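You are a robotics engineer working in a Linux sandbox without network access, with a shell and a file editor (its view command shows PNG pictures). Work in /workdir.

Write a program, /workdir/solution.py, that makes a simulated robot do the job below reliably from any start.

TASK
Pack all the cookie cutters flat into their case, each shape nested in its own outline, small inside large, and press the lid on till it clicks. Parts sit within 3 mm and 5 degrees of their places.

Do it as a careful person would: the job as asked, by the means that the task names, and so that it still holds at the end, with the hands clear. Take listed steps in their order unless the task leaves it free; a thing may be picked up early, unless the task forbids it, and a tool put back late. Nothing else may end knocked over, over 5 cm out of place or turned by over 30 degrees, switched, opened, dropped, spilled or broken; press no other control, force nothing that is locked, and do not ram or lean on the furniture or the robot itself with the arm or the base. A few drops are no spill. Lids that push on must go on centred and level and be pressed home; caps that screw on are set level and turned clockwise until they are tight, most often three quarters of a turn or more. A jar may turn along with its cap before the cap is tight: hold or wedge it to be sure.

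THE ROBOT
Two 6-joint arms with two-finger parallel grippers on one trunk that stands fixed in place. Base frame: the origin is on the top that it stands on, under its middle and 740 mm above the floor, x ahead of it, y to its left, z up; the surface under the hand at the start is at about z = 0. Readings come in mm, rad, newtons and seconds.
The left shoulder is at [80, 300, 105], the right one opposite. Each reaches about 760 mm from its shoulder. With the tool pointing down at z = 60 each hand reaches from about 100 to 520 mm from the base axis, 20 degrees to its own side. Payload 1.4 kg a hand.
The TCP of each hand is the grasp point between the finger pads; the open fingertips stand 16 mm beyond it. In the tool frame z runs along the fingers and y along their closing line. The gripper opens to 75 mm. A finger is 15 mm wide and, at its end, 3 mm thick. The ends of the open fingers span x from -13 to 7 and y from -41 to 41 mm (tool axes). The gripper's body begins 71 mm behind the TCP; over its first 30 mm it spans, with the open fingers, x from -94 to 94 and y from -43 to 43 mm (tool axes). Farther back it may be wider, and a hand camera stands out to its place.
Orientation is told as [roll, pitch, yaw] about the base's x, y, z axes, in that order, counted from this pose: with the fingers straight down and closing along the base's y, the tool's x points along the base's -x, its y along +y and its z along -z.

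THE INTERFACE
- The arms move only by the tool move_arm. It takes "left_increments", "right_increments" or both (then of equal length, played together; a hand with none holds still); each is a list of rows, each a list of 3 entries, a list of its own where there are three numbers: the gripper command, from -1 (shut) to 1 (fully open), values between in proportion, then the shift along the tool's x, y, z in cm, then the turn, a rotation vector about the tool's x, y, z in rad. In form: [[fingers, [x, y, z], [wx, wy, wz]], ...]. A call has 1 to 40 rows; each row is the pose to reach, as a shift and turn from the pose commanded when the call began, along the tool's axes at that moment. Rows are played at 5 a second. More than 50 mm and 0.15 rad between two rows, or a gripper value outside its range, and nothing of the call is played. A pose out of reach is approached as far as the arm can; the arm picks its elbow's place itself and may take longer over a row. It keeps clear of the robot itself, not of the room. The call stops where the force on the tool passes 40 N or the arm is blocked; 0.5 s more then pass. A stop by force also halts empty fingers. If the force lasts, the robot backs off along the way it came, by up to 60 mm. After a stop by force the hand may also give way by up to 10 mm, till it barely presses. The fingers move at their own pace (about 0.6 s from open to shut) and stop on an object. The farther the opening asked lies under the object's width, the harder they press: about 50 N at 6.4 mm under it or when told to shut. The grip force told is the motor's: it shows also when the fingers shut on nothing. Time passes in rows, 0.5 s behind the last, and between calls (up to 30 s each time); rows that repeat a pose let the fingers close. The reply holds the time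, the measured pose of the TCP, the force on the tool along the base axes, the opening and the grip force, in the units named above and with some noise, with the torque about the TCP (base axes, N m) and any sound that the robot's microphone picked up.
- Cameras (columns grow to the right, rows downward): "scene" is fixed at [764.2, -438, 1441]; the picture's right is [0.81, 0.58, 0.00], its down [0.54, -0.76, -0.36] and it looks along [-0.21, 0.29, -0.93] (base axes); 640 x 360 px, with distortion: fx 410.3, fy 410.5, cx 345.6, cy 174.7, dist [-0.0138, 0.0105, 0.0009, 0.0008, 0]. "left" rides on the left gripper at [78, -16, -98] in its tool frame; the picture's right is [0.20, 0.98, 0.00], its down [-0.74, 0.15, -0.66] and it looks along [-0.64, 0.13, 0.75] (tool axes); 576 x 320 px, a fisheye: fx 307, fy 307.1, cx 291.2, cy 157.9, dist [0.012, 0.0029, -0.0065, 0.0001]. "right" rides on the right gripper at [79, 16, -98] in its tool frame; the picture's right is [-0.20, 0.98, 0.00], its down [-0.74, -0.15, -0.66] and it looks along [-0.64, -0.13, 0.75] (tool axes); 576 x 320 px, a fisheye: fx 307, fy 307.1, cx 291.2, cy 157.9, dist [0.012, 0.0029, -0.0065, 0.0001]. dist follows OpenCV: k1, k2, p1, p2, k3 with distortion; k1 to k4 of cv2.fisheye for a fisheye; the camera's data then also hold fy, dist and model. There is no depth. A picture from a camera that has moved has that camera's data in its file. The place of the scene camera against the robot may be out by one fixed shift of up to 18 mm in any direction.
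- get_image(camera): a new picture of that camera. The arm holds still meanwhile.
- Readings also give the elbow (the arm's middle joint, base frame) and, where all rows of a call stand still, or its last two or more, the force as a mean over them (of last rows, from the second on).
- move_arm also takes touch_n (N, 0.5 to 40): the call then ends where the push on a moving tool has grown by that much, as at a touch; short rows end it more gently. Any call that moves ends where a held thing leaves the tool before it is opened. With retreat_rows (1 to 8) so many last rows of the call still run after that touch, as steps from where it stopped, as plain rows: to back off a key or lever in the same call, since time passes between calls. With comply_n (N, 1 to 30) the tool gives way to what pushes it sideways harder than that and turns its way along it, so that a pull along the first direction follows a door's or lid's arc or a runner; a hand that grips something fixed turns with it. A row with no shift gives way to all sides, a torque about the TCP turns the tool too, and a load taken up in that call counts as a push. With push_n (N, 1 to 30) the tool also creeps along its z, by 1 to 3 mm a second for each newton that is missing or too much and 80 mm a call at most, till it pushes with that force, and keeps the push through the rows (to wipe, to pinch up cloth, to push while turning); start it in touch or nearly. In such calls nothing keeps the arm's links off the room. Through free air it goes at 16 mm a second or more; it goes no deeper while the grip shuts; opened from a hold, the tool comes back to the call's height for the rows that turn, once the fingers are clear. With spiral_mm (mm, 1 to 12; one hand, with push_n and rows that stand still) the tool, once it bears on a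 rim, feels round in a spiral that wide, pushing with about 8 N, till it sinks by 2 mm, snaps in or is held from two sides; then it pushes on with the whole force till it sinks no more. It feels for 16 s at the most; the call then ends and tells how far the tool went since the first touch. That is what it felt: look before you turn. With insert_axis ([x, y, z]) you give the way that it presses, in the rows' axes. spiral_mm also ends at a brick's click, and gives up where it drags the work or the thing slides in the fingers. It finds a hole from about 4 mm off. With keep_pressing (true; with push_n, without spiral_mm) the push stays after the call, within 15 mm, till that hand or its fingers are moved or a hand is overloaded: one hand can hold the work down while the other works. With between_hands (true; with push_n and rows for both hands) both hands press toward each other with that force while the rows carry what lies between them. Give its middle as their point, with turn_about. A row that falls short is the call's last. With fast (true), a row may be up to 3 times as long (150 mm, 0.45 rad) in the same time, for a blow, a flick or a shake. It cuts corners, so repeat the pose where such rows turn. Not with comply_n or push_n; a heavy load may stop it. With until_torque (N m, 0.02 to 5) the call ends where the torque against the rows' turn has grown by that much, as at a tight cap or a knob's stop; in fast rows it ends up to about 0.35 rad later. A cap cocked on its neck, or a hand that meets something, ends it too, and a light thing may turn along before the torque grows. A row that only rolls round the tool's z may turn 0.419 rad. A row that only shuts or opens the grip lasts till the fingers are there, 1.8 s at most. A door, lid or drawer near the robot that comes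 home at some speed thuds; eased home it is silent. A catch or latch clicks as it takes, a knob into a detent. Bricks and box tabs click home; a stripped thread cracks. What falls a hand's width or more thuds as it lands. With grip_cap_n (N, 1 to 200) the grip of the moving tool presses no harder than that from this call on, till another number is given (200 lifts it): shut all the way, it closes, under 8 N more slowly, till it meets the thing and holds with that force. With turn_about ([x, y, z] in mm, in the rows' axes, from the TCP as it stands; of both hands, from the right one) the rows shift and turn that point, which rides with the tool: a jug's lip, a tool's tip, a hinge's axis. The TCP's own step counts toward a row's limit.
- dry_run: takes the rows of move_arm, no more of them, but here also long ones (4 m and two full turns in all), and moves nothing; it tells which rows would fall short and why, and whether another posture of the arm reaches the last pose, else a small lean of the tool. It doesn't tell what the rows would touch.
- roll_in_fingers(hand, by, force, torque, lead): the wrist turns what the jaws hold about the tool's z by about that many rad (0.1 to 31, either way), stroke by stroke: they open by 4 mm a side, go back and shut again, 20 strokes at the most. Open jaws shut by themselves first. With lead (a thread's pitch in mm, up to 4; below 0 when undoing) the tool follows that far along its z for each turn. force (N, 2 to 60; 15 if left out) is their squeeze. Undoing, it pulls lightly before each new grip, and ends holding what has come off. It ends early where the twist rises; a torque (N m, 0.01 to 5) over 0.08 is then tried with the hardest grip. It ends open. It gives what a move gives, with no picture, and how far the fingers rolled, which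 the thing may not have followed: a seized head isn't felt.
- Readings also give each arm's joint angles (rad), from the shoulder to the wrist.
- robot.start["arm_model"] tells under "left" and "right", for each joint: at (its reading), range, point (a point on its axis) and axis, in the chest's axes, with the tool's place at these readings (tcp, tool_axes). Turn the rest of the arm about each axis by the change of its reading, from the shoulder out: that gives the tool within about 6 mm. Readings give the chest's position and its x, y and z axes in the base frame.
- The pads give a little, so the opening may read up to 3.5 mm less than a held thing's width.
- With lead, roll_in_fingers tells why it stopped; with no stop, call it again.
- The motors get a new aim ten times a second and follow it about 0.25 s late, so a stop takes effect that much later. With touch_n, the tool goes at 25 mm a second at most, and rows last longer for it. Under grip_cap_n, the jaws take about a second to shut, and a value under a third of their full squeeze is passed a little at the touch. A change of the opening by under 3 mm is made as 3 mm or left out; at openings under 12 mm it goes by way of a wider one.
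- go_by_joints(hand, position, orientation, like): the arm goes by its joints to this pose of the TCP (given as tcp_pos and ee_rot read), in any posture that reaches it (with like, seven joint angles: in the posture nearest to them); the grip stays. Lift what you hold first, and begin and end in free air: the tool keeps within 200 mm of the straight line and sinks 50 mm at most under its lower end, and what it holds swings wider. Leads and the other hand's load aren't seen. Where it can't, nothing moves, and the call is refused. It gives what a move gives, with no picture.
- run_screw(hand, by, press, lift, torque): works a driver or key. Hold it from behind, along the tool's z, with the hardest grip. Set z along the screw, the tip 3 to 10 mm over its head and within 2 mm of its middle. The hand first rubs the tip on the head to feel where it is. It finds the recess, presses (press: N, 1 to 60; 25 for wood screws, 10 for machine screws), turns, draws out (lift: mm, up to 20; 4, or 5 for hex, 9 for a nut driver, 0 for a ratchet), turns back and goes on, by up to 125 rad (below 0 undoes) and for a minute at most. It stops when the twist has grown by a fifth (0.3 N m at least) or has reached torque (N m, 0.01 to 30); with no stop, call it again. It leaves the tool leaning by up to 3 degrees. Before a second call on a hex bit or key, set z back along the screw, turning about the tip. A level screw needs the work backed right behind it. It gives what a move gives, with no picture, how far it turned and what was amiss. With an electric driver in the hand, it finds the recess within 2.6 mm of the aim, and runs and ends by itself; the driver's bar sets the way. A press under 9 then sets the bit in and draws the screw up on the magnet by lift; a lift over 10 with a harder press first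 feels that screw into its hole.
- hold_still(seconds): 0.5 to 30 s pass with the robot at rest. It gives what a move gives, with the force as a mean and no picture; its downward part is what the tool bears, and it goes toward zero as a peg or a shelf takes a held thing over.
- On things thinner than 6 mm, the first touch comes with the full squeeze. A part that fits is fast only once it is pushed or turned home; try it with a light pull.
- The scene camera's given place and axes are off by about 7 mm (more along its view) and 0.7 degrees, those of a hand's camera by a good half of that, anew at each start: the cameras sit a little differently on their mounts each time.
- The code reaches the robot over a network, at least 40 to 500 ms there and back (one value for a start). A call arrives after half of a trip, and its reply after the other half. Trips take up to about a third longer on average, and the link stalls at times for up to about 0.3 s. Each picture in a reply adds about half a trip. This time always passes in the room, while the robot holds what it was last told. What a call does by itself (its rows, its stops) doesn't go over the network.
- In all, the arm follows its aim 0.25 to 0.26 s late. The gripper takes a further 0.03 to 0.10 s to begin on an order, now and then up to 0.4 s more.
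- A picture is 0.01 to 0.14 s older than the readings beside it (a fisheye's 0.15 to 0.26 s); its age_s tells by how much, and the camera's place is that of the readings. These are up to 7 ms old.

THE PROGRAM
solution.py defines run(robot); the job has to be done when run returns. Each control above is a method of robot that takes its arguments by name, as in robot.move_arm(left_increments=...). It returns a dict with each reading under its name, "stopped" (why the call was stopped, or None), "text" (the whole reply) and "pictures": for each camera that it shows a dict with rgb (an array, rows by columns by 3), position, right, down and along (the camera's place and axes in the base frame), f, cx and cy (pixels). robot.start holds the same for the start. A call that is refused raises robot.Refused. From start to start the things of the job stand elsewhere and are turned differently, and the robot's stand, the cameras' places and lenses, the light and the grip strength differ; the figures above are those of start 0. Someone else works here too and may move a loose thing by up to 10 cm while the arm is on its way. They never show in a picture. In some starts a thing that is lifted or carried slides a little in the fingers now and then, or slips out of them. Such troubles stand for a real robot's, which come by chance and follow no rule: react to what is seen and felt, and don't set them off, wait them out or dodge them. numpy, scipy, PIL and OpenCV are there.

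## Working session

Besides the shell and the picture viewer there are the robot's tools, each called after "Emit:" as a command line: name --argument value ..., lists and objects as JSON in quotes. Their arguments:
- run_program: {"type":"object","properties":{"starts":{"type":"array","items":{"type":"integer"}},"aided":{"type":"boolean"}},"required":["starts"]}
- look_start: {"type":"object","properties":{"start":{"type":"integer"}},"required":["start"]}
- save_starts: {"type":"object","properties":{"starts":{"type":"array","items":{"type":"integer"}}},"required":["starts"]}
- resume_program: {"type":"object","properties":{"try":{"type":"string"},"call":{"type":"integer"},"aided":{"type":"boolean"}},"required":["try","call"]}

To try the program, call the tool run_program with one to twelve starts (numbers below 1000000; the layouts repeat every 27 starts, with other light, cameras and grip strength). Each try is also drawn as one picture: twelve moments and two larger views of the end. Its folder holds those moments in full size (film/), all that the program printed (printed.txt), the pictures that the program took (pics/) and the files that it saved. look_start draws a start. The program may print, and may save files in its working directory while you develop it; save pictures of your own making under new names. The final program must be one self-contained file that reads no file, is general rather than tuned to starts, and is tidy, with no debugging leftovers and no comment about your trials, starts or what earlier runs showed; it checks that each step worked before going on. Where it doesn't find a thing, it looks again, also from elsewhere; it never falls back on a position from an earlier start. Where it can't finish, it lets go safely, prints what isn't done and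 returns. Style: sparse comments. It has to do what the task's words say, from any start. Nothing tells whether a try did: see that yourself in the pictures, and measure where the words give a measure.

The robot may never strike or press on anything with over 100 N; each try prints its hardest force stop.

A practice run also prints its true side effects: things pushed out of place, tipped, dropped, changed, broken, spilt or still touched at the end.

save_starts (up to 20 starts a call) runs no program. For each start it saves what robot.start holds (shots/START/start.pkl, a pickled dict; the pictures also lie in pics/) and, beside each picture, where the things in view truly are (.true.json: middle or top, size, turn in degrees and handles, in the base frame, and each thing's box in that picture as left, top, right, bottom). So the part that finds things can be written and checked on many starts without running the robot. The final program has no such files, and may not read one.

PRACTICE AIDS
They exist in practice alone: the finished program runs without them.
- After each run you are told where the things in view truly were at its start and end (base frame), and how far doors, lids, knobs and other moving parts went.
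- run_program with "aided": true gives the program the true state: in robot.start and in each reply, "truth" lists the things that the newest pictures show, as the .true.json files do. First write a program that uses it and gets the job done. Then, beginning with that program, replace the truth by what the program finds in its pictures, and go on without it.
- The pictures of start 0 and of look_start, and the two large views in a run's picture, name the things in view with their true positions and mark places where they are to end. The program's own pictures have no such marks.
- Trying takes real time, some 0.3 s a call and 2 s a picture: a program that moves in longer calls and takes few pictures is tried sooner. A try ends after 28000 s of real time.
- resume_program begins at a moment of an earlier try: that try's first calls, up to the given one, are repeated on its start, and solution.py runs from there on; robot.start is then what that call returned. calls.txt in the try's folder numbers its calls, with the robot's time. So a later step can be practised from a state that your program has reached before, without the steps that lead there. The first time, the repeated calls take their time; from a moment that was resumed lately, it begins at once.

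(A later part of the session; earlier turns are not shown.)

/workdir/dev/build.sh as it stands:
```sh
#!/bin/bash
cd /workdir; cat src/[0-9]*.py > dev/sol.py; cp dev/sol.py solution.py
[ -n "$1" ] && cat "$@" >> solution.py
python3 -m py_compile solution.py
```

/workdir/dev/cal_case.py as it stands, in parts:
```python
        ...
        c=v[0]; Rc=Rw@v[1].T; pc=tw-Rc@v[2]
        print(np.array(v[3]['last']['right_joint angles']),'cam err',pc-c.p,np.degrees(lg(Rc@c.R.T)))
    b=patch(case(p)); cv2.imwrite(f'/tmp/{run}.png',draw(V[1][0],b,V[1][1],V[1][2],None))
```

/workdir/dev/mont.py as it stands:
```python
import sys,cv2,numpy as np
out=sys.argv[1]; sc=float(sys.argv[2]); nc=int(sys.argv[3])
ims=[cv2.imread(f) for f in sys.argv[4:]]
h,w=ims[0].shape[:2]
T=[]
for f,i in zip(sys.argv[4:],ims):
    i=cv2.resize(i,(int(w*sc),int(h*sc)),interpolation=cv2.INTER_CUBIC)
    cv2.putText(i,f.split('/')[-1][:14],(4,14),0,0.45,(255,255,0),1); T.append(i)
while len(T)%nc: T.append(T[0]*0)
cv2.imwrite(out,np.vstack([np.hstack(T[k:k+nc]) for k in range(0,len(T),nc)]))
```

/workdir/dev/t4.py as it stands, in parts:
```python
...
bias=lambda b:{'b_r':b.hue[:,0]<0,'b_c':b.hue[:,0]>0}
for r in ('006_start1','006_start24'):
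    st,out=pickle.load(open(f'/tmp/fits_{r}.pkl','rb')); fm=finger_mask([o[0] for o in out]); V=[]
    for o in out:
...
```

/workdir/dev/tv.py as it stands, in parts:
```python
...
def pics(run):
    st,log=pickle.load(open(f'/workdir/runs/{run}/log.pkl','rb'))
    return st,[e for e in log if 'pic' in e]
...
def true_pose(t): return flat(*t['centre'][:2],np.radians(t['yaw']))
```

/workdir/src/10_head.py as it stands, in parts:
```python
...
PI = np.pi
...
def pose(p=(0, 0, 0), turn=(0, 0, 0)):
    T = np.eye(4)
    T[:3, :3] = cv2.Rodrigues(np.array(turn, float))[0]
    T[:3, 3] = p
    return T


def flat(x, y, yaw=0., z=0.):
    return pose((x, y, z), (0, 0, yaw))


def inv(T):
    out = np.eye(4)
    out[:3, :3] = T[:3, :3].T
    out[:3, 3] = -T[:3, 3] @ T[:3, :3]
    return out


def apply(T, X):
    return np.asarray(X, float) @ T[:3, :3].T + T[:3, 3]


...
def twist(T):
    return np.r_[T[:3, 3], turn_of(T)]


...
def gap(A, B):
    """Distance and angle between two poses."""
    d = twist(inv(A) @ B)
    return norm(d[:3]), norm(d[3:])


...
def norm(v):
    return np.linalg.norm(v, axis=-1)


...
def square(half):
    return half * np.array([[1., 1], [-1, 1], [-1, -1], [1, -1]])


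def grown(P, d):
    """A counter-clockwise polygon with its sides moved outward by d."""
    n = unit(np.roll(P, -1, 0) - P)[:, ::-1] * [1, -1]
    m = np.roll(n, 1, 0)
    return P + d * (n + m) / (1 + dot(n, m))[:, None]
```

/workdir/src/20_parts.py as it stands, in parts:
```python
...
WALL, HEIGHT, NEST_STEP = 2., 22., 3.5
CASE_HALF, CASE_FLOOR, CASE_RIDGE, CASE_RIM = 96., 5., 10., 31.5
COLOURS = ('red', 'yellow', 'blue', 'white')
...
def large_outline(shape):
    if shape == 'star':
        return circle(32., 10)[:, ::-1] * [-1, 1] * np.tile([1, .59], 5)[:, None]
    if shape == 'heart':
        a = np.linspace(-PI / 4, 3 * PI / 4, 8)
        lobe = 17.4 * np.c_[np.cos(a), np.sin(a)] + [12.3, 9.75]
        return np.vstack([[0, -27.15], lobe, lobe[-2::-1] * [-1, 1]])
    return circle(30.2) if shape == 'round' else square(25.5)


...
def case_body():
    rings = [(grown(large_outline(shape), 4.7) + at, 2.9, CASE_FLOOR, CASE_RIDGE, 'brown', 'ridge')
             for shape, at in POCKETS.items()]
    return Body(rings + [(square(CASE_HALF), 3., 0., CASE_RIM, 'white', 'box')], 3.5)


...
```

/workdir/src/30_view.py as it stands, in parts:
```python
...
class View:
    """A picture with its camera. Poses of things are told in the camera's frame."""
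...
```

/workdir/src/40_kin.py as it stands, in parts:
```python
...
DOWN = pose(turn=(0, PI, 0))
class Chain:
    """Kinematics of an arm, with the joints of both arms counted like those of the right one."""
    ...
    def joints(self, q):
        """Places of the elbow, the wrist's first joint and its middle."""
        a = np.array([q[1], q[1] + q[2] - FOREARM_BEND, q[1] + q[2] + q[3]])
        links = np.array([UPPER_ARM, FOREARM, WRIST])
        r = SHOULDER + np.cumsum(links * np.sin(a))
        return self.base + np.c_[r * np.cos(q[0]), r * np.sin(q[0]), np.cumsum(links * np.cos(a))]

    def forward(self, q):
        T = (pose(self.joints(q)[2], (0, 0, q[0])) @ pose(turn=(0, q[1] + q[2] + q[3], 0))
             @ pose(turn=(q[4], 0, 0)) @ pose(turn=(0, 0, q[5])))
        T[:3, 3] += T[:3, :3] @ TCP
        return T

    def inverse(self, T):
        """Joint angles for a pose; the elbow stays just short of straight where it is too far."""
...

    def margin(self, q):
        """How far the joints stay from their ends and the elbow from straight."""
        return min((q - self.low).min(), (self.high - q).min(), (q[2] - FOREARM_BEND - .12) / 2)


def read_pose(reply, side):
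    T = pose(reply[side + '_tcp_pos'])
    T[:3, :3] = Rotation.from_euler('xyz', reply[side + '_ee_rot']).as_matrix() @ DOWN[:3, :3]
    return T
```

```bash
cd /workdir/dev; cat > t5.py <<'EOF'
from tv import *
from scipy.optimize import least_squares
def canon(r,side='right'):
    q=np.array(r[side+'_joint angles'])[[0,1,3,4,5,6]]-[0,0,0,0,PI/2,0]
    return q*[-1,1,1,1,-1,-1] if side=='left' else q
for r in ('006_start1','006_start24'):
    st,out=pickle.load(open(f'/tmp/fits_{r}.pkl','rb')); ch=Chain(st,'right'); print(ch.base)
    _,log=pickle.load(open(f'/workdir/runs/{r}/log.pkl','rb'))
    # direction of last joint motion
    S={}; q0=canon(st); s=np.zeros(6); k=0
    for e in log:
        if 'pic' in e: S[k]=s.copy(); k+=1
        else: q=canon(e); s=np.clip(s+(q-q0)/.004,-1,1); q0=q
    _,P=pics(r); idx={ (round(e['last']['time_s'],2)):k for k,e in enumerate(P)}
    O=[o for o in out if o[3]>(.6 if o[0]['tag'].startswith('cookie') else .85)]
    names=sorted({o[0]['tag'] for o in O})
    Q=[ch.inverse(read_pose(o[0]['last'],'right')) for o in O]
    M=inv(read_pose(O[0][0]['last'],'right'))@View(O[0][0]['pic']).told
    def model(x,q,s):
        J=ch.joints(q); T=ch.forward(q); u=np.array([np.cos(q[0]),np.sin(q[0]),0]); r=lambda p:(p-ch.base)@u
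        hand=apply(T,[-40,0,-110]); 
        t2=(r(hand)*1.0+r(J[1])*.8+r(J[0])*1.2)/1000; t3=((r(hand)-r(J[0]))*1.0+(r(J[1])-r(J[0]))*.8)/1000; t4=(r(hand)-r(J[1]))/1000
        qq=q+x[:6]/1e3+np.array([0,x[12]*(t2-.6),x[13]*(t3-.35),x[14]*t4,0,0])/1e3+s*x[15:21]/1e3
        return ch.forward(qq)@M@pose(x[6:9],x[9:12]/1e3)
    def errs(x):
        E=[]
        for o,q in zip(O,Q):
            k=names.index(o[0]['tag']); d=x[21+3*k:][:3]; t=true_pose(o[4])@flat(d[0],d[1],d[2]/1e3,3 if 'cookie' in names[k] else 0)
            E.append(twist(inv(o[1])@inv(model(x,q,S[idx[round(o[0]['last']['time_s'],2)]]))@t))
        return np.array(E)
    for use in (0,1,2):
        def res(x):
            E=errs(x); sd=np.array([[.5,.5,.5,.005,.005,.005 if 'round' not in o[0]['tag'] else 1] for o in O])
            pr=np.r_[[50]*6,[5]*3,[10]*3,[50 if use>0 else .01]*3,[10 if use>1 else .01]*6,np.tile([.4,.4,6],len(names))]
            return np.r_[(E/sd).ravel(),x/pr]
        so=least_squares(res,np.zeros(21+3*len(names)),loss='soft_l1'); x=so.x; E=errs(x)
        print(r,use,'off',x[:6],'mount',x[6:12],'sag',x[12:15],'lash',x[15:21]); print('   rms',1.48*np.median(np.abs(E),0)*[1,1,1,1000,1000,1000])
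EOF
python3 t5.py
```

```text
[  60.  -300.1  105.2]
006_start1 0 off [-32.11   5.4   42.59 -98.87 -47.67  24.07] mount [-0.99  6.32 -7.34  0.86  1.68  3.44] sag [0. 0. 0.] lash [-0. -0.  0.  0. -0. -0.]
   rms [0.96 0.7  0.87 7.15 7.78 5.14]
006_start1 1 off [-31.66 -13.27  25.67 -64.86 -47.68  25.21] mount [-0.97  0.34  0.22  2.4   1.47  3.26] sag [ 17.96 -29.22  12.41] lash [-0. -0.  0. -0. -0. -0.]
   rms [0.94 0.54 0.79 5.99 6.95 5.01]
006_start1 2 off [-32.33 -12.62  22.22 -61.49 -48.47  24.8 ] mount [-0.99 -0.21  0.87  2.84  1.34  3.13] sag [ 17.83 -38.48  19.22] lash [-1.65 -0.44  0.18 -0.01 -1.5  -0.87]
   rms [0.69 0.41 0.76 5.57 7.53 3.42]
[  60.  -299.9  104.9]
006_start24 0 off [ -5.49  -4.76  24.78 -39.68 -11.62 -30.86] mount [-2.54  1.83 -8.7  -9.82  0.68  0.63] sag [0. 0. 0.] lash [-0. -0.  0.  0.  0. -0.]
   rms [ 0.53  0.52  1.67 12.6   9.06  3.5 ]
006_start24 1 off [ -6.68 -21.48  17.17 -20.73 -11.7  -31.72] mount [-2.33 -1.21 -3.81 -4.76 -0.1  -0.26] sag [ 18.29 -21.6   42.36] lash [-0. -0.  0. -0.  0. -0.]
   rms [ 0.49  0.43  1.37 11.49  8.39  3.44]
006_start24 2 off [ -5.72 -22.59  17.92 -18.9  -10.67 -31.62] mount [-2.34 -1.42 -3.38 -4.52 -0.02 -0.18] sag [ 19.89 -38.32  51.99] lash [-0.84 -1.49 -0.36  0.13  1.32 -0.36]
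   rms [ 0.41  0.43  1.44 11.61  8.65  3.06]
```

```bash
cd /workdir/dev; cat > lay.py <<'EOF'
from tv import *
import json,glob
def layout(s):
    T={}
    for f in glob.glob(f'/workdir/shots/{s}/pics/*.true.json'):
        for t in json.load(open(f))['things']: T[t['name']]=t
    return T
def start(s): return pickle.load(open(f'/workdir/shots/{s}/start.pkl','rb'))
if __name__=='__main__':
  st=start(0); c=Chain(st,'right'); print(c.low,c.high); c=Chain(st,'left'); print(c.low,c.high)
  for s in range(27):
    T=layout(s); o=[]
    sg=-1 if s==22 else 1
    for n,t in T.items():
        p=np.array(t['centre'][:2]); r=norm(p-[60,-300*sg]); l=norm(p-[60,300*sg])
        if 'lid' in n or 'case' in n: o.insert(0,f"{n[-4:]} {p} {t['yaw']:.0f} r{r:.0f}")
        elif n.endswith('cutter') and (r>650 or r<170): o.append(f"{n[:-7]} {p} r{r:.0f} l{l:.0f}")
    print(s,len([n for n in T if n.endswith('cutter')]),[n for n in T if 'cutter' not in n],'; '.join(o))
EOF
python3 lay.py
```

```text
[-2.58 -1.54  0.03 -1.54 -1.54 -2.06] [3.02 2.06 3.05 1.54 1.54 2.06]
[-3.02 -1.54  0.03 -1.54 -1.54 -2.06] [2.58 2.06 3.05 1.54 1.54 2.06]
0 13 [] case [ 438. -198.] -45 r392;  lid [ 805. -118.] 120 r767; medium square [ 106. -161.] r146 l463
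1 13 [] case [ 320. -300.] -90 r260;  lid [ 590. -389.] 24 r537; medium star [ 150. -246.] r105 l553; small star [ 125. -415.] r132 l718; tiny round [ 118. -170.] r142 l474
2 13 [] case [ 438. -198.] -45 r392;  lid [ 742. -263.] 69 r683; large round [ 699. -522.] r676 l1041; medium round [ 218. -321.] r159 l641
3 13 [] case [ 438. -198.] -45 r392;  lid [ 807. -121.] 89 r768; large round [ 788. -521.] r761 l1097; medium round [ 206. -248.] r155 l567; small round [ 753. -373.] r697 l966
4 13 []  lid [ 736. -189.] -134 r685; tiny round [ 216. -278.] r158 l599
5 12 [] case [ 368. -127.] -45 r353;  lid [721. -90.] 75 r694; medium round [ 214. -285.] r155 l605; tiny round [ 146. -239.] r105 l546; medium square [  60. -142.] r158 l442
6 13 [] case [500. -80.] 0 r492;  lid [793.  60.] 30 r817; large star [  73. -132.] r169 l432; large round [ 803. -160.] r756 l874; small round [ 741. -325.] r681 l924; large square [489. 215.] r670 l437
7 13 []  lid [ 779. -188.] -32 r728; small heart [ 646. -621.] r668 l1092; large round [ 709. -494.] r677 l1025; small square [ 181. -244.] r133 l557
8 13 [] case [ 368. -198.] -45 r324;  lid [681. -60.] -38 r666; medium round [ 182. -357.] r135 l668; small round [ 755. -249.] r697 l886; medium square [ 150. -161.] r166 l470
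9 13 [] case [ 403. -163.] -45 r369;  lid [ 789. -202.] -37 r736; large square [ 227. -286.] r168 l609
10 13 [] case [ 438. -198.] -45 r392;  lid [ 791. -276.] 71 r731; large round [ 734. -546.] r717 l1082; medium square [ 143. -267.] r89 l573
11 13 [] case [ 438. -198.] -45 r392;  lid [ 781. -172.] -168 r732; tiny round [ 142. -172.] r152 l479; large square [ 762. -436.] r715 l1017; medium square [ 171. -239.] r127 l550
12 13 [] case [ 438. -198.] -45 r392;  lid [ 798. -156.] 43 r752
13 13 [] case [ 368. -127.] -45 r353;  lid [ 694. -154.] -58 r651
14 13 [] case [ 368. -127.] -45 r353;  lid [ 685. -235.] -131 r628; small round [609.  64.] r659 l598
15 13 [] case [ 269. -297.] 135 r209;  lid [-120. -189.] -111 r211; small heart [ 130. -206.] r117 l511
16 13 [] case [ 438. -198.] -45 r392;  lid [ 761. -124.] -64 r723
17 13 [] case [ 438. -198.] -45 r392;  lid [ 702. -578.] 35 r700; small round [ 801. -358.] r743 l991; tiny round [ 138. -160.] r160 l467
18 13 [] case [ 403. -233.] -45 r349;  lid [ 733. -230.] -120 r677; small star [ 176. -198.] r154 l511
19 13 [] case [ 368. -127.] -45 r353;  lid [ 706. -102.] -140 r676; medium square [ 135. -161.] r158 l467
20 13 [] case [ 368. -127.] -45 r353;  lid [668. -44.] 7 r660; medium round [ 143. -152.] r170 l460; large square [ 210. -301.] r150 l619
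21 13 [] case [ 438. -198.] -45 r392;  lid [700. -99.] -119 r671; small heart [ 778. -365.] r721 l979; large round [ 708. -479.] r672 l1013; small round [ 792. -263.] r733 l923
22 13 [] case [368. 198.] -135 r324;  lid [ 388. -206.] 71 r603; medium star [810. 399.] r757 l1025; small round [227. 273.] r169 l597
23 13 [] case [ 438. -198.] -45 r392;  lid [ 756. -276.] -28 r696
24 13 [] case [ 269. -297.] 135 r209;  lid [-115. -159.] 165 r225; small round [  33. -461.] r163 l761
25 13 [] case [ 368. -127.] -45 r353;  lid [ 759. -208.] 85 r705
26 13 [] case [ 368. -127.] -45 r353;  lid [ 809. -181.] 135 r758
```

```bash
cd /workdir; ls runs/006_start1/film; python3 -c "
import cv2
im=cv2.imread('runs/006_start1/film.png'); print(im.shape)"
```

```text
00_0s.png
01_15s.png
02_36s.png
03_51s.png
04_66s.png
05_87s.png
06_105s.png
07_130s.png
08_152s.png
09_171s.png
10_211s.png
11_235s.png
(1000, 1280, 3)
```

View /workdir/runs/006_start1/film.png

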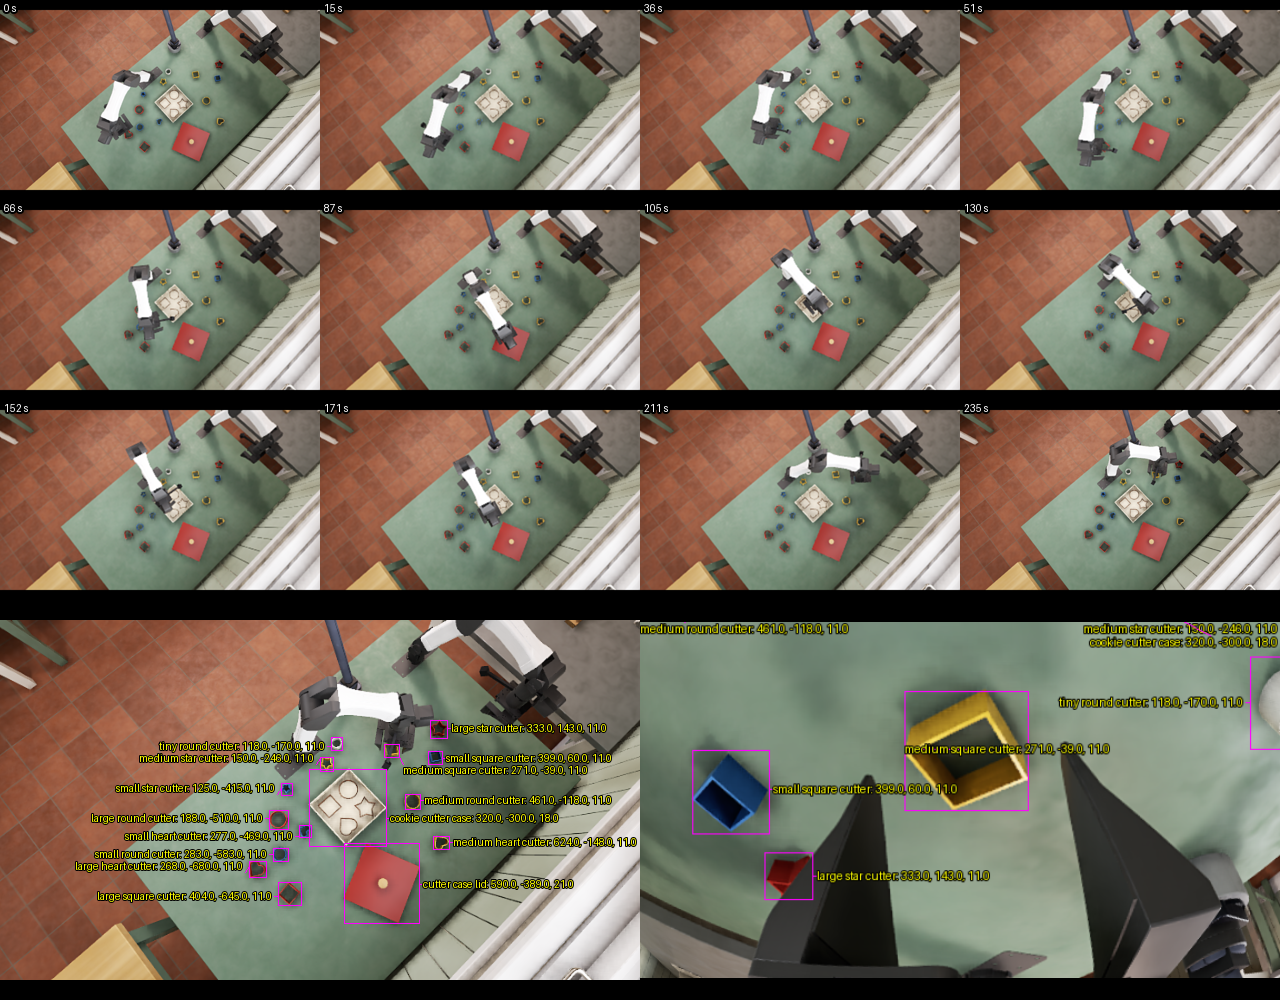

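```bash
cd /workdir; python3 - <<'EOF'
import re
s=open('src/20_parts.py').read()
s=s.replace("CASE_HALF, CASE_FLOOR, CASE_RIDGE, CASE_RIM = 96., 5., 10., 31.5","CASE_HALF, CASE_FOOT, CASE_FLOOR, CASE_RIDGE, CASE_RIM = 95.8, 3., 8., 13., 34.6")
s=s.replace("np.tile([1, .59], 5)","np.tile([1, .6], 5)")
s=s.replace("grown(large_outline(shape), 4.7) + at, 2.9,","grown(large_outline(shape), 5.1) + at, 3.5,")
s=s.replace("(square(CASE_HALF), 3., 0., CASE_RIM,","(square(CASE_HALF), 3., CASE_FOOT, CASE_RIM,")
open('src/20_parts.py','w').write(s)
s=open('src/40_kin.py').read()
s=s.replace('''    def margin(self, q):''','''    def jacobian(self, q):
        """Shift and turn of the tool, in its own axes, for each joint."""
        back = inv(self.forward(q))
        return np.array([twist(back @ self.forward(q + 1e-5 * e)) for e in np.eye(6)]).T / 1e-5

    def margin(self, q):''')
open('src/40_kin.py','w').write(s)
EOF
cat > src/50_arm.py <<'EOF'
class Joints:
    """Drives an arm by the angles that its motors read, allowing for their friction."""

    def __init__(self, robot, side):
        self.robot, self.side, self.chain = robot, side, Chain(robot.start, side)
        self.drag = np.array([[4, 14, 9, 13, 8, 8], [4, 19, 19, 8, 8, 8]]) / 1000
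        self.stick = np.array([[6, 32, 21, 9, 10, 13], [6, 30, 24, 15, 10, 13]]) / 1000
        self.opening = 75.
        self.read(robot.start)
        self.aim = None

    def read(self, reply):
        q = np.array(reply[self.side + '_joint angles'])[[0, 1, 3, 4, 5, 6]] - [0, 0, 0, 0, PI / 2, 0]
        if self.side == 'left':
            q *= [-1, 1, 1, 1, -1, -1]
        weight = np.array([10, 10, 10, 1500, 1500, 1500])
        J = self.chain.jacobian(q) * weight[:, None]
        miss = twist(inv(self.chain.forward(q)) @ read_pose(reply, self.side)) * weight
        self.q = q + np.linalg.solve(J.T @ J + 2000 ** 2 * np.eye(6), J.T @ miss)
        self.width = reply[self.side + '_finger_gap']
        self.reply = reply

    def jump(self, q):
        """Goes to these angles by an absolute order, which makes the commanded pose known."""
        T = self.chain.forward(q)
        angles = Rotation.from_matrix((T @ DOWN)[:3, :3]).as_euler('xyz')
        self.read(self.robot.go_by_joints(hand=self.side, position=T[:3, 3].tolist(), orientation=angles.tolist()))
        self.aim = np.array(q)

    def play(self, rows, **options):
        """Plays rows of joint angles and tells why it was stopped, if it was."""
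        for k in range(0, len(rows), 40):
            back = inv(self.chain.forward(self.aim))
            steps = [twist(back @ self.chain.forward(q)) for q in rows[k:k + 40]]
            steps = [[self.opening / 37.5 - 1, (d[:3] / 10).tolist(), d[3:].tolist()] for d in steps]
            self.read(self.robot.move_arm(**{self.side + '_increments': steps}, **options))
            self.aim = rows[k:k + 40][-1]
            if self.reply['stopped']:
                return self.reply['stopped']
        return None

    def spaced(self, path, step):
        """The path from the commanded pose on, cut into rows of at most step mm."""
        rows = []
        for a, b in zip([self.aim] + path[:-1], path):
            for count in itertools.count(1):
                part = [a + (b - a) * k / count for k in range(count + 1)]
                poses = [self.chain.forward(q) for q in part]
                if all(np.less(gap(*pair), (step, step / 300)).all() for pair in zip(poses, poses[1:])):
                    break
            rows += part[1:]
        return rows

    def follow(self, path, step=42., **options):
        """Runs through the joint angles, leading each joint by its friction."""
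        lead, led = self.aim - self.q, []
        for a, b in zip([self.q] + path[:-1], path):
            lead = np.where(b - a > .002, self.drag[0], np.where(b - a < -.002, -self.drag[1], lead / 2))
            led.append(b + lead)
        return self.play(self.spaced(led, step) + led[-1:], **options)
EOF
cat > dev/probe_base.py <<'EOF'

import pickle, time
LOG=[]
class Spy:
    def __init__(s,robot): s.r=robot; s.start=robot.start; s.Refused=robot.Refused; s.tag=''
    def __getattr__(s,name):
        def f(**kw):
            t=time.time(); r=getattr(s.r,name)(**kw); LOG.append(dict(call=name,kw=kw,r=r,tag=s.tag,dt=time.time()-t)); return r
        return f
def run(robot):
    np.set_printoptions(precision=1,suppress=True,linewidth=200)
    try: probe(Spy(robot))
    finally: pickle.dump((robot.start,LOG),open('log.pkl','wb'))
def tool(x,y,z,yaw=0,tilt=0,roll=0): return flat(x,y,yaw,z)@pose(turn=(0,-tilt,0))@DOWN@pose(turn=(0,0,roll))
EOF
cat > dev/p8.py <<'EOF'
def probe(robot):
    R,L=Joints(robot,'right'),Joints(robot,'left')
    for a in (R,L): a.jump(a.q)
    def go(a,T,**k):
        q=a.chain.inverse(T); s=a.follow([q],**k); print(robot.tag,s,a.chain.margin(q).round(2),(a.q-q)*1000); return q
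    # gripper shape
    robot.tag='shape'
    go(R,tool(330,-130,200,0.56))
    for roll in (0,1.2,-1.2):
        go(R,tool(330,-130,200,0.56,0,roll))
        go(L,tool(300,90,330,-1.1,0.75)); robot.get_image(camera='left')
    go(L,tool(280,200,200,-.4))
    robot.tag='fingers'
    go(R,tool(300,-480,130,-.6))
    for o in (75,60,45,30,15,0,75):
        R.opening=o; R.play([R.aim]); print(o,R.width); robot.get_image(camera='right')
    robot.tag='lash'
    q0=go(R,tool(440,-200,75,.26))
    for j in (0,3,4,5,1,2):
        for d in (.04,.02,0,-.04,-.02,0):
            q=q0.copy(); q[j]+=d; robot.tag=f'lash{j}'; R.follow([q],step=10); print(j,d,(R.q-q)*1000); robot.get_image(camera='right')
    robot.tag='touch'
    go(R,tool(300,-480,130,-.6)); R.opening=0; go(R,tool(300,-480,40,-.6))
    path=[R.chain.inverse(tool(300,-480,z,-.6)) for z in np.arange(36,-12,-4)]
    print(R.follow(path,touch_n=6),R.reply['text'])
    r=robot.move_arm(right_increments=[[-1,[0,0,0],[0,0,0]]]*2); print(r['text'])
    r=robot.move_arm(right_increments=[[-1,[0,0,-3],[0,0,0]]]*3); print(r['text'])
    for k in set(e['call'] for e in LOG): print(k,np.mean([e['dt'] for e in LOG if e['call']==k]))
EOF
dev/build.sh dev/probe_base.py dev/p8.py
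```

```text
(no output)
```

Emit:
run_program --starts '[0]' --aided true

```text
start 0: the program ran to its end; ended at 92 s after 106 calls; force stops 0; side effects: none; picture: runs/008_start0/film.png
truly, at the start (base frame, mm): large star cutter middle [208.0, 167.0, 11.0], turned 174.0 degrees; medium star cutter middle [325.0, -356.0, 11.0], turned -27.0 degrees; small star cutter middle [585.0, -144.0, 11.0], turned -52.0 degrees; large heart cutter middle [501.0, -429.0, 11.0], turned -73.0 degrees; medium heart cutter middle [331.0, -25.0, 11.0], turned 37.0 degrees; small heart cutter middle [649.0, -197.0, 11.0], turned -175.0 degrees; large round cutter middle [610.0, -498.0, 11.0], turned -43.0 degrees; medium round cutter middle [231.0, -176.0, 11.0], turned -63.0 degrees; small round cutter middle [622.0, -373.0, 11.0], turned -83.0 degrees; tiny round cutter middle [184.0, -65.0, 11.0], turned -57.0 degrees; large square cutter middle [708.0, -286.0, 11.0], turned -104.0 degrees; medium square cutter middle [106.0, -161.0, 11.0], turned -46.0 degrees; small square cutter middle [299.0, -119.0, 11.0], turned 46.0 degrees; cutter case lid middle [805.0, -118.0, 21.0], turned 120.0 degrees; cookie cutter case middle [438.0, -198.0, 18.0], turned -45.0 degrees
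truly, at the end (base frame, mm): large star cutter middle [208.0, 167.0, 11.0], turned 174.0 degrees; medium star cutter middle [325.0, -356.0, 11.0], turned -27.0 degrees; small star cutter middle [585.0, -144.0, 11.0], turned -52.0 degrees; large heart cutter middle [501.0, -429.0, 11.0], turned -73.0 degrees; medium heart cutter middle [331.0, -25.0, 11.0], turned 37.0 degrees; small heart cutter middle [649.0, -197.0, 11.0], turned -175.0 degrees; large round cutter middle [610.0, -498.0, 11.0], turned -43.0 degrees; medium round cutter middle [231.0, -176.0, 11.0], turned -63.0 degrees; small round cutter middle [622.0, -373.0, 11.0], turned -83.0 degrees; tiny round cutter middle [184.0, -65.0, 11.0], turned -57.0 degrees; large square cutter middle [708.0, -286.0, 11.0], turned -104.0 degrees; medium square cutter middle [106.0, -161.0, 11.0], turned -46.0 degrees; small square cutter middle [299.0, -119.0, 11.0], turned 46.0 degrees; cutter case lid middle [805.0, -118.0, 21.0], turned 120.0 degrees; cookie cutter case middle [438.0, -197.0, 18.0], turned -45.0 degrees
force: 0.0
left_joint angles: [0.494, 0.031, 0.0, 1.3, 1.52, 1.419, -0.154]
left_elbow: [85.1, 287.1, 369.1]
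right_tcp_pos: [224.8, -533.9, 18.6]
right_ee_rot: [-0.014, 0.038, -0.968]
right_force: [-0.9, -0.3, 1.4]
right_wrist_torque: [-0.05, 0.03, -0.01]
right_finger_gap: 0.0
right_grasp_force: 34.5
right_joint angles: [-0.951, 0.335, 0.0, 1.873, 0.972, 1.583, 0.016]
right_elbow: [121.8, -387.1, 354.0]
right joints allow a turn about the tool's z of: [2.094, -2.094]
chest position: [-0.1, 0.0, 105.0]
chest axes: [[1.0, 0.0, 0.0], [0.0, 1.0, -0.0001], [0.0, 0.0001, 1.0]]
stopped in row 3 (right hand): the force on the tool changed by as much as was asked; the commanded pose now lies on the row's line, as far along as the tool got
time_s: 90.7
left_tcp_pos: [297.0, 151.8, 243.4]
left_ee_rot: [-0.105, -0.309, -0.653]
left_force: [-0.3, 0.3, -0.2]
left_mean force: [-0.16, -0.21, 0.14]
left_wrist_torque: [-0.01, 0.03, 0.0]
left_finger_gap: 75.0
left_grasp_force: 0.1
left_joint angles: [0.494, 0.031, 0.0, 1.3, 1.52, 1.419, -0.154]
left_elbow: [85.1, 287.1, 369.1]
right_tcp_pos: [224.8, -533.9, 18.7]
right_ee_rot: [-0.014, 0.038, -0.968]
right_force: [-0.3, 0.3, 1.5]
right_mean force: [-0.22, 0.95, 1.77]
right_wrist_torque: [-0.06, -0.07, -0.03]
right_finger_gap: 0.0
right_grasp_force: 34.3
right_joint angles: [-0.951, 0.335, 0.0, 1.873, 0.972, 1.583, 0.016]
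right_elbow: [121.8, -387.1, 354.0]
right joints allow a turn about the tool's z of: [2.094, -2.094]
chest position: [-0.1, 0.0, 105.0]
chest axes: [[1.0, 0.0, 0.0], [0.0, 1.0, 0.0], [0.0, 0.0, 1.0]]
time_s: 91.9
left_tcp_pos: [297.0, 151.7, 243.4]
left_ee_rot: [-0.105, -0.309, -0.653]
left_force: [0.4, 0.3, -0.9]
left_mean force: [-0.01, -0.15, 0.02]
left_wrist_torque: [-0.01, 0.01, -0.01]
left_finger_gap: 75.0
left_grasp_force: 0.1
left_joint angles: [0.494, 0.031, 0.0, 1.3, 1.52, 1.419, -0.154]
left_elbow: [85.1, 287.1, 369.1]
right_tcp_pos: [223.4, -531.8, 39.2]
right_ee_rot: [-0.014, 0.061, -0.971]
right_force: [-0.3, 1.3, -1.1]
right_mean force: [-0.02, 0.26, -2.33]
right_wrist_torque: [-0.03, 0.01, -0.04]
right_finger_gap: 0.0
right_grasp_force: 34.2
right_joint angles: [-0.953, 0.319, 0.0, 1.812, 1.072, 1.583, 0.017]
right_elbow: [120.1, -384.0, 356.2]
right joints allow a turn about the tool's z of: [2.094, -2.094]
chest position: [-0.1, 0.0, 105.0]
chest axes: [[1.0, 0.0, 0.0], [0.0, 1.0, 0.0], [0.0, 0.0, 1.0]]
get_image 1.0121702266776043
go_by_joints 0.6546547412872314
move_arm 1.408151338840353
```

```bash
cd /workdir; head -60 runs/008_start0/printed.txt | cut -c1-150; ls runs/008_start0/pics/*.png | head -16; cd runs/008_start0/pics; python3 /workdir/dev/mont.py /tmp/a.png 1.4 2 $(ls *_left.png | tail -3) $(ls *_right.png | sed -n '2p;5p;7p')
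```

```text
shape None -0.18 [-345.    18.9  200.5 -209.4  -11.2    2.9]
shape None -0.18 [-344.3   18.8  200.8 -198.9  -10.8    3.2]
shape None 0.15 [  5.2 -13.7  -4.6  -5.6  -3.6   0. ]
shape None -0.13 [-334.5   20.5  174.7 -177.5  -10.6    9.8]
shape None 0.15 [ 2.2  2.4 -2.7 -1.3 -1.   5.5]
shape None -0.13 [-357.    18.6  175.8 -181.3  -12.    20.2]
shape None 0.15 [ 3.4 -2.  -0.7  0.8  1.1  5.2]
shape None -0.09 [ -75.2  -64.1 -137.  -106.7  156.   183. ]
fingers None 0.16 [-316.6    8.8  197.8 -196.1   17.1   46.3]
75 75.0
60 60.0
45 45.0
30 30.0
15 15.0
0 0.0
75 75.0
lash None 0.19 [-364.2   64.9   76.8 -153.    31.3    0.6]
0 0.04 [-381.3   67.2   66.9 -155.4   63.     0.6]
0 0.02 [-361.6   65.7   69.  -157.3   64.5    0.4]
0 0 [-345.9   66.6   67.2 -156.6   53.9    2.8]
0 -0.04 [-330.8   64.6   69.6 -157.2    3.4    8.6]
0 -0.02 [-345.3   66.4   66.5 -153.3    3.5    9.6]
0 0 [-357.5   67.1   62.7 -151.5   17.4    9.4]
3 0.04 [-356.5   65.9   63.7 -187.5   19.1    9.9]
3 0.02 [-356.3   66.9   62.1 -167.8   19.1    7.5]
3 0 [-356.    65.4   63.6 -152.9   20.4    9.3]
3 -0.04 [-349.2   65.8   63.3 -131.1   14.3    7.9]
3 -0.02 [-348.5   65.8   63.4 -152.4   12.2    7.5]
3 0 [-348.2   65.7   63.9 -170.2   12.3    8.8]
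4 0.04 [-344.8   65.2   65.2 -170.7  -10.7   11.3]
4 0.02 [-344.4   65.2   65.1 -170.7    6.3   12.1]
4 0 [-344.6   65.2   65.  -170.8   24.3   11.4]
4 -0.04 [-344.5   65.1   64.9 -170.8   62.3   11.5]
4 -0.02 [-345.1   63.7   66.9 -172.6   41.5   11.2]
4 0 [-345.1   63.8   67.1 -172.    22.8   11.2]
5 0.04 [-346.2   64.4   66.2 -165.7   28.     7.3]
5 0.02 [-346.5   65.2   65.  -164.8   27.9   24.4]
5 0 [-346.7   65.2   65.  -167.    24.2   30.4]
5 -0.04 [-346.5   65.2   65.  -172.2   14.1   35.1]
5 -0.02 [-346.1   65.2   65.4 -173.5   14.7   15.3]
5 0 [-346.    64.7   66.3 -171.3   19.3   15.9]
1 0.04 [-346.4   43.    48.4 -163.8    9.9   14.5]
1 0.02 [-346.2   62.    49.5 -164.9    9.8   14.6]
1 0 [-346.3   78.1   55.4 -170.8   10.2   14.6]
1 -0.04 [-346.2   89.8   77.2 -179.3    7.2   14.6]
1 -0.02 [-346.2   70.    77.6 -180.7    7.2   14.6]
1 0 [-346.    51.6   75.9 -179.5    7.2   14.7]
2 0.04 [-346.1   50.6   41.4 -182.4    6.5   14.6]
2 0.02 [-346.3   51.2   59.5 -180.9    6.6   14.6]
2 0 [-346.5   50.5   80.6 -183.1    6.6   14.9]
2 -0.04 [-346.2   52.8  105.  -170.6    3.5   15. ]
2 -0.02 [-346.1   52.3   86.5 -170.5    2.5   14.7]
2 0 [-346.    51.    68.8 -172.1    2.8   14.7]
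touch None 0.16 [-310.7    7.6  212.5 -197.5   12.8   60.9]
touch None 0.51 [-314.8   24.2   72.9  -51.9   11.7   49.9]
stopped in row 3 (right hand): the force on the tool changed by as much as was asked; the commanded pose now lies on the row's line, as far along as t
left_tcp_pos: [297.0, 151.8, 243.4]
left_ee_rot: [-0.105, -0.309, -0.653]
left_force: [0.6, 0.8, 0.1]
left_wrist_torque: [0.0, 0.0, 0.01]
runs/008_start0/pics/000_left.png
runs/008_start0/pics/000_right.png
runs/008_start0/pics/000_scene.png
runs/008_start0/pics/007_left.png
runs/008_start0/pics/010_left.png
runs/008_start0/pics/014_left.png
runs/008_start0/pics/019_right.png
runs/008_start0/pics/021_right.png
runs/008_start0/pics/023_right.png
runs/008_start0/pics/025_right.png
runs/008_start0/pics/028_right.png
runs/008_start0/pics/030_right.png
runs/008_start0/pics/032_right.png
runs/008_start0/pics/036_right.png
runs/008_start0/pics/038_right.png
runs/008_start0/pics/040_right.png
```

View /tmp/a.png

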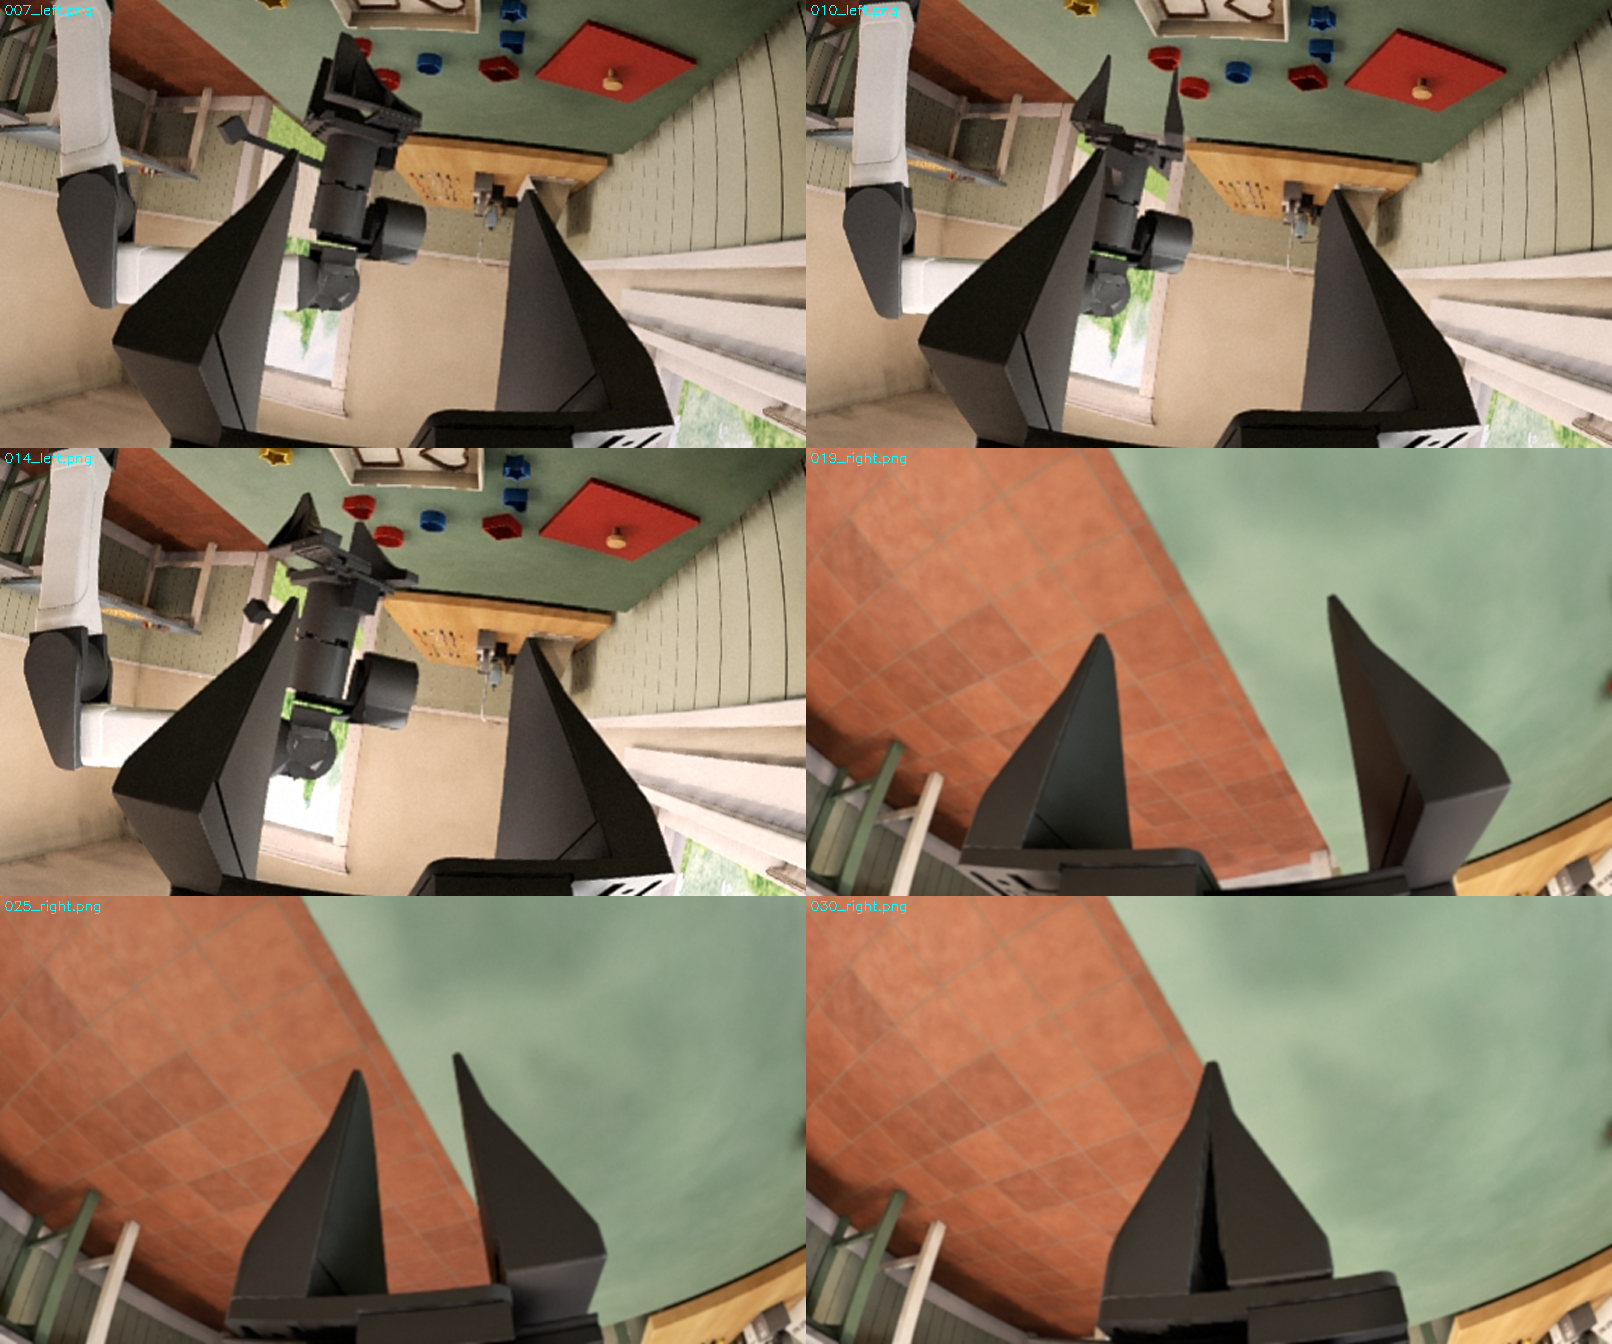

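```bash
cd /workdir/runs/008_start0; ls -l --time-style=full-iso . pics/*.png | awk '{print $7,$9}' | cut -c1-60 | sed -n '1,22p;50,70p'; head -12 calls.txt | cut -c1-200; python3 - <<'EOF'
import cv2,numpy as np,pickle
ims=[cv2.resize(cv2.imread(f'pics/{n}_left.png')[10:200,140:340],None,fx=3,fy=3,interpolation=cv2.INTER_CUBIC) for n in ('007','010','014')]
im=np.hstack(ims); cv2.imwrite('/tmp/a.png',(255*(im/255.)**.55).astype(np.uint8))
st,L=pickle.load(open('log.pkl','rb'))
print([round(e['dt'],1) for e in L])
print(L[2]['r']['text'][:400])
EOF
```

```text
00:00:00.000000000 pics/000_left.png
00:00:00.000000000 pics/000_right.png
00:00:00.000000000 pics/000_scene.png
00:00:00.000000000 pics/007_left.png
00:00:00.000000000 pics/010_left.png
00:00:00.000000000 pics/014_left.png
00:00:00.000000000 pics/019_right.png
00:00:00.000000000 pics/021_right.png
00:00:00.000000000 pics/023_right.png
00:00:00.000000000 pics/025_right.png
00:00:00.000000000 pics/028_right.png
00:00:00.000000000 pics/030_right.png
00:00:00.000000000 pics/032_right.png
00:00:00.000000000 pics/036_right.png
00:00:00.000000000 pics/038_right.png
00:00:00.000000000 pics/040_right.png
00:00:00.000000000 pics/043_right.png
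00:00:00.000000000 pics/045_right.png
00:00:00.000000000 pics/047_right.png
00:00:00.000000000 pics/049_right.png
00:00:00.000000000 pics/052_right.png
00:00:00.000000000 pics/054_right.png
 
 
 
00:00:00.000000000 calls.txt
06:25:08.009007651 film
00:00:00.000000000 film.png
06:24:52.209007073 log.pkl
06:24:44.984848165 pics
06:24:52.193007073 printed.txt
06:22:41.781740358 solution.py
1 0.8 s go_by_joints
2 1.6 s go_by_joints
3 2.7 s move_arm
4 3.7 s move_arm
5 6.7 s move_arm
6 6.8 s get_image
7 9.6 s move_arm
8 10.6 s move_arm
9 10.7 s get_image
10 15.3 s move_arm
11 16.3 s move_arm
12 16.4 s get_image
[0.7, 0.6, 0.8, 0.8, 2.0, 1.1, 2.0, 0.8, 0.8, 3.1, 0.8, 0.7, 1.1, 2.9, 0.8, 0.7, 0.7, 0.7, 0.7, 0.8, 0.8, 0.8, 0.9, 1.0, 0.7, 0.7, 1.0, 0.8, 2.3, 2.5, 1.0, 1.4, 1.0, 1.5, 1.1, 1.7, 1.4, 1.5, 1.0, 1.5, 1.1, 1.9, 1.0, 1.3, 1.4, 1.5, 0.8, 1.7, 1.0, 1.7, 0.8, 1.2, 1.3, 1.6, 1.1, 1.5, 1.0, 1.3, 0.9, 1.8, 1.2, 1.1, 0.9, 1.3, 0.9, 1.6, 1.0, 1.5, 1.4, 1.2, 0.8, 1.3, 1.0, 1.0, 1.1, 1.4, 1.2, 1.4, 0.9, 1.2, 1.0, 1.4, 1.1, 1.6, 1.3, 1.4, 1.0, 1.3, 1.2, 1.4, 1.0, 1.4, 1.4, 1.2, 0.9, 1.4, 1.1, 1.3, 1.0, 1.3, 1.4, 2.1, 1.1, 1.8, 1.2, 0.9]
time_s: 2.7
left_tcp_pos: [397.9, 294.3, 116.1]
left_ee_rot: [-0.012, 0.011, 0.003]
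left_force: [0.4, 0.1, 0.4]
left_wrist_torque: [0.03, 0.03, 0.01]
left_finger_gap: 75.0
left_grasp_force: 0.1
left_joint angles: [0.009, 0.44, 0.0, 1.323, 1.389, 1.559, 0.012]
left_elbow: [193.0, 299.0, 344.0]
right_tcp_pos: [388.0, -225.7, 145.2]
right_ee_rot: [0.01, 0.01, 0.213]
right_force: [-0.5, 0.5, -2.6]
rig
```

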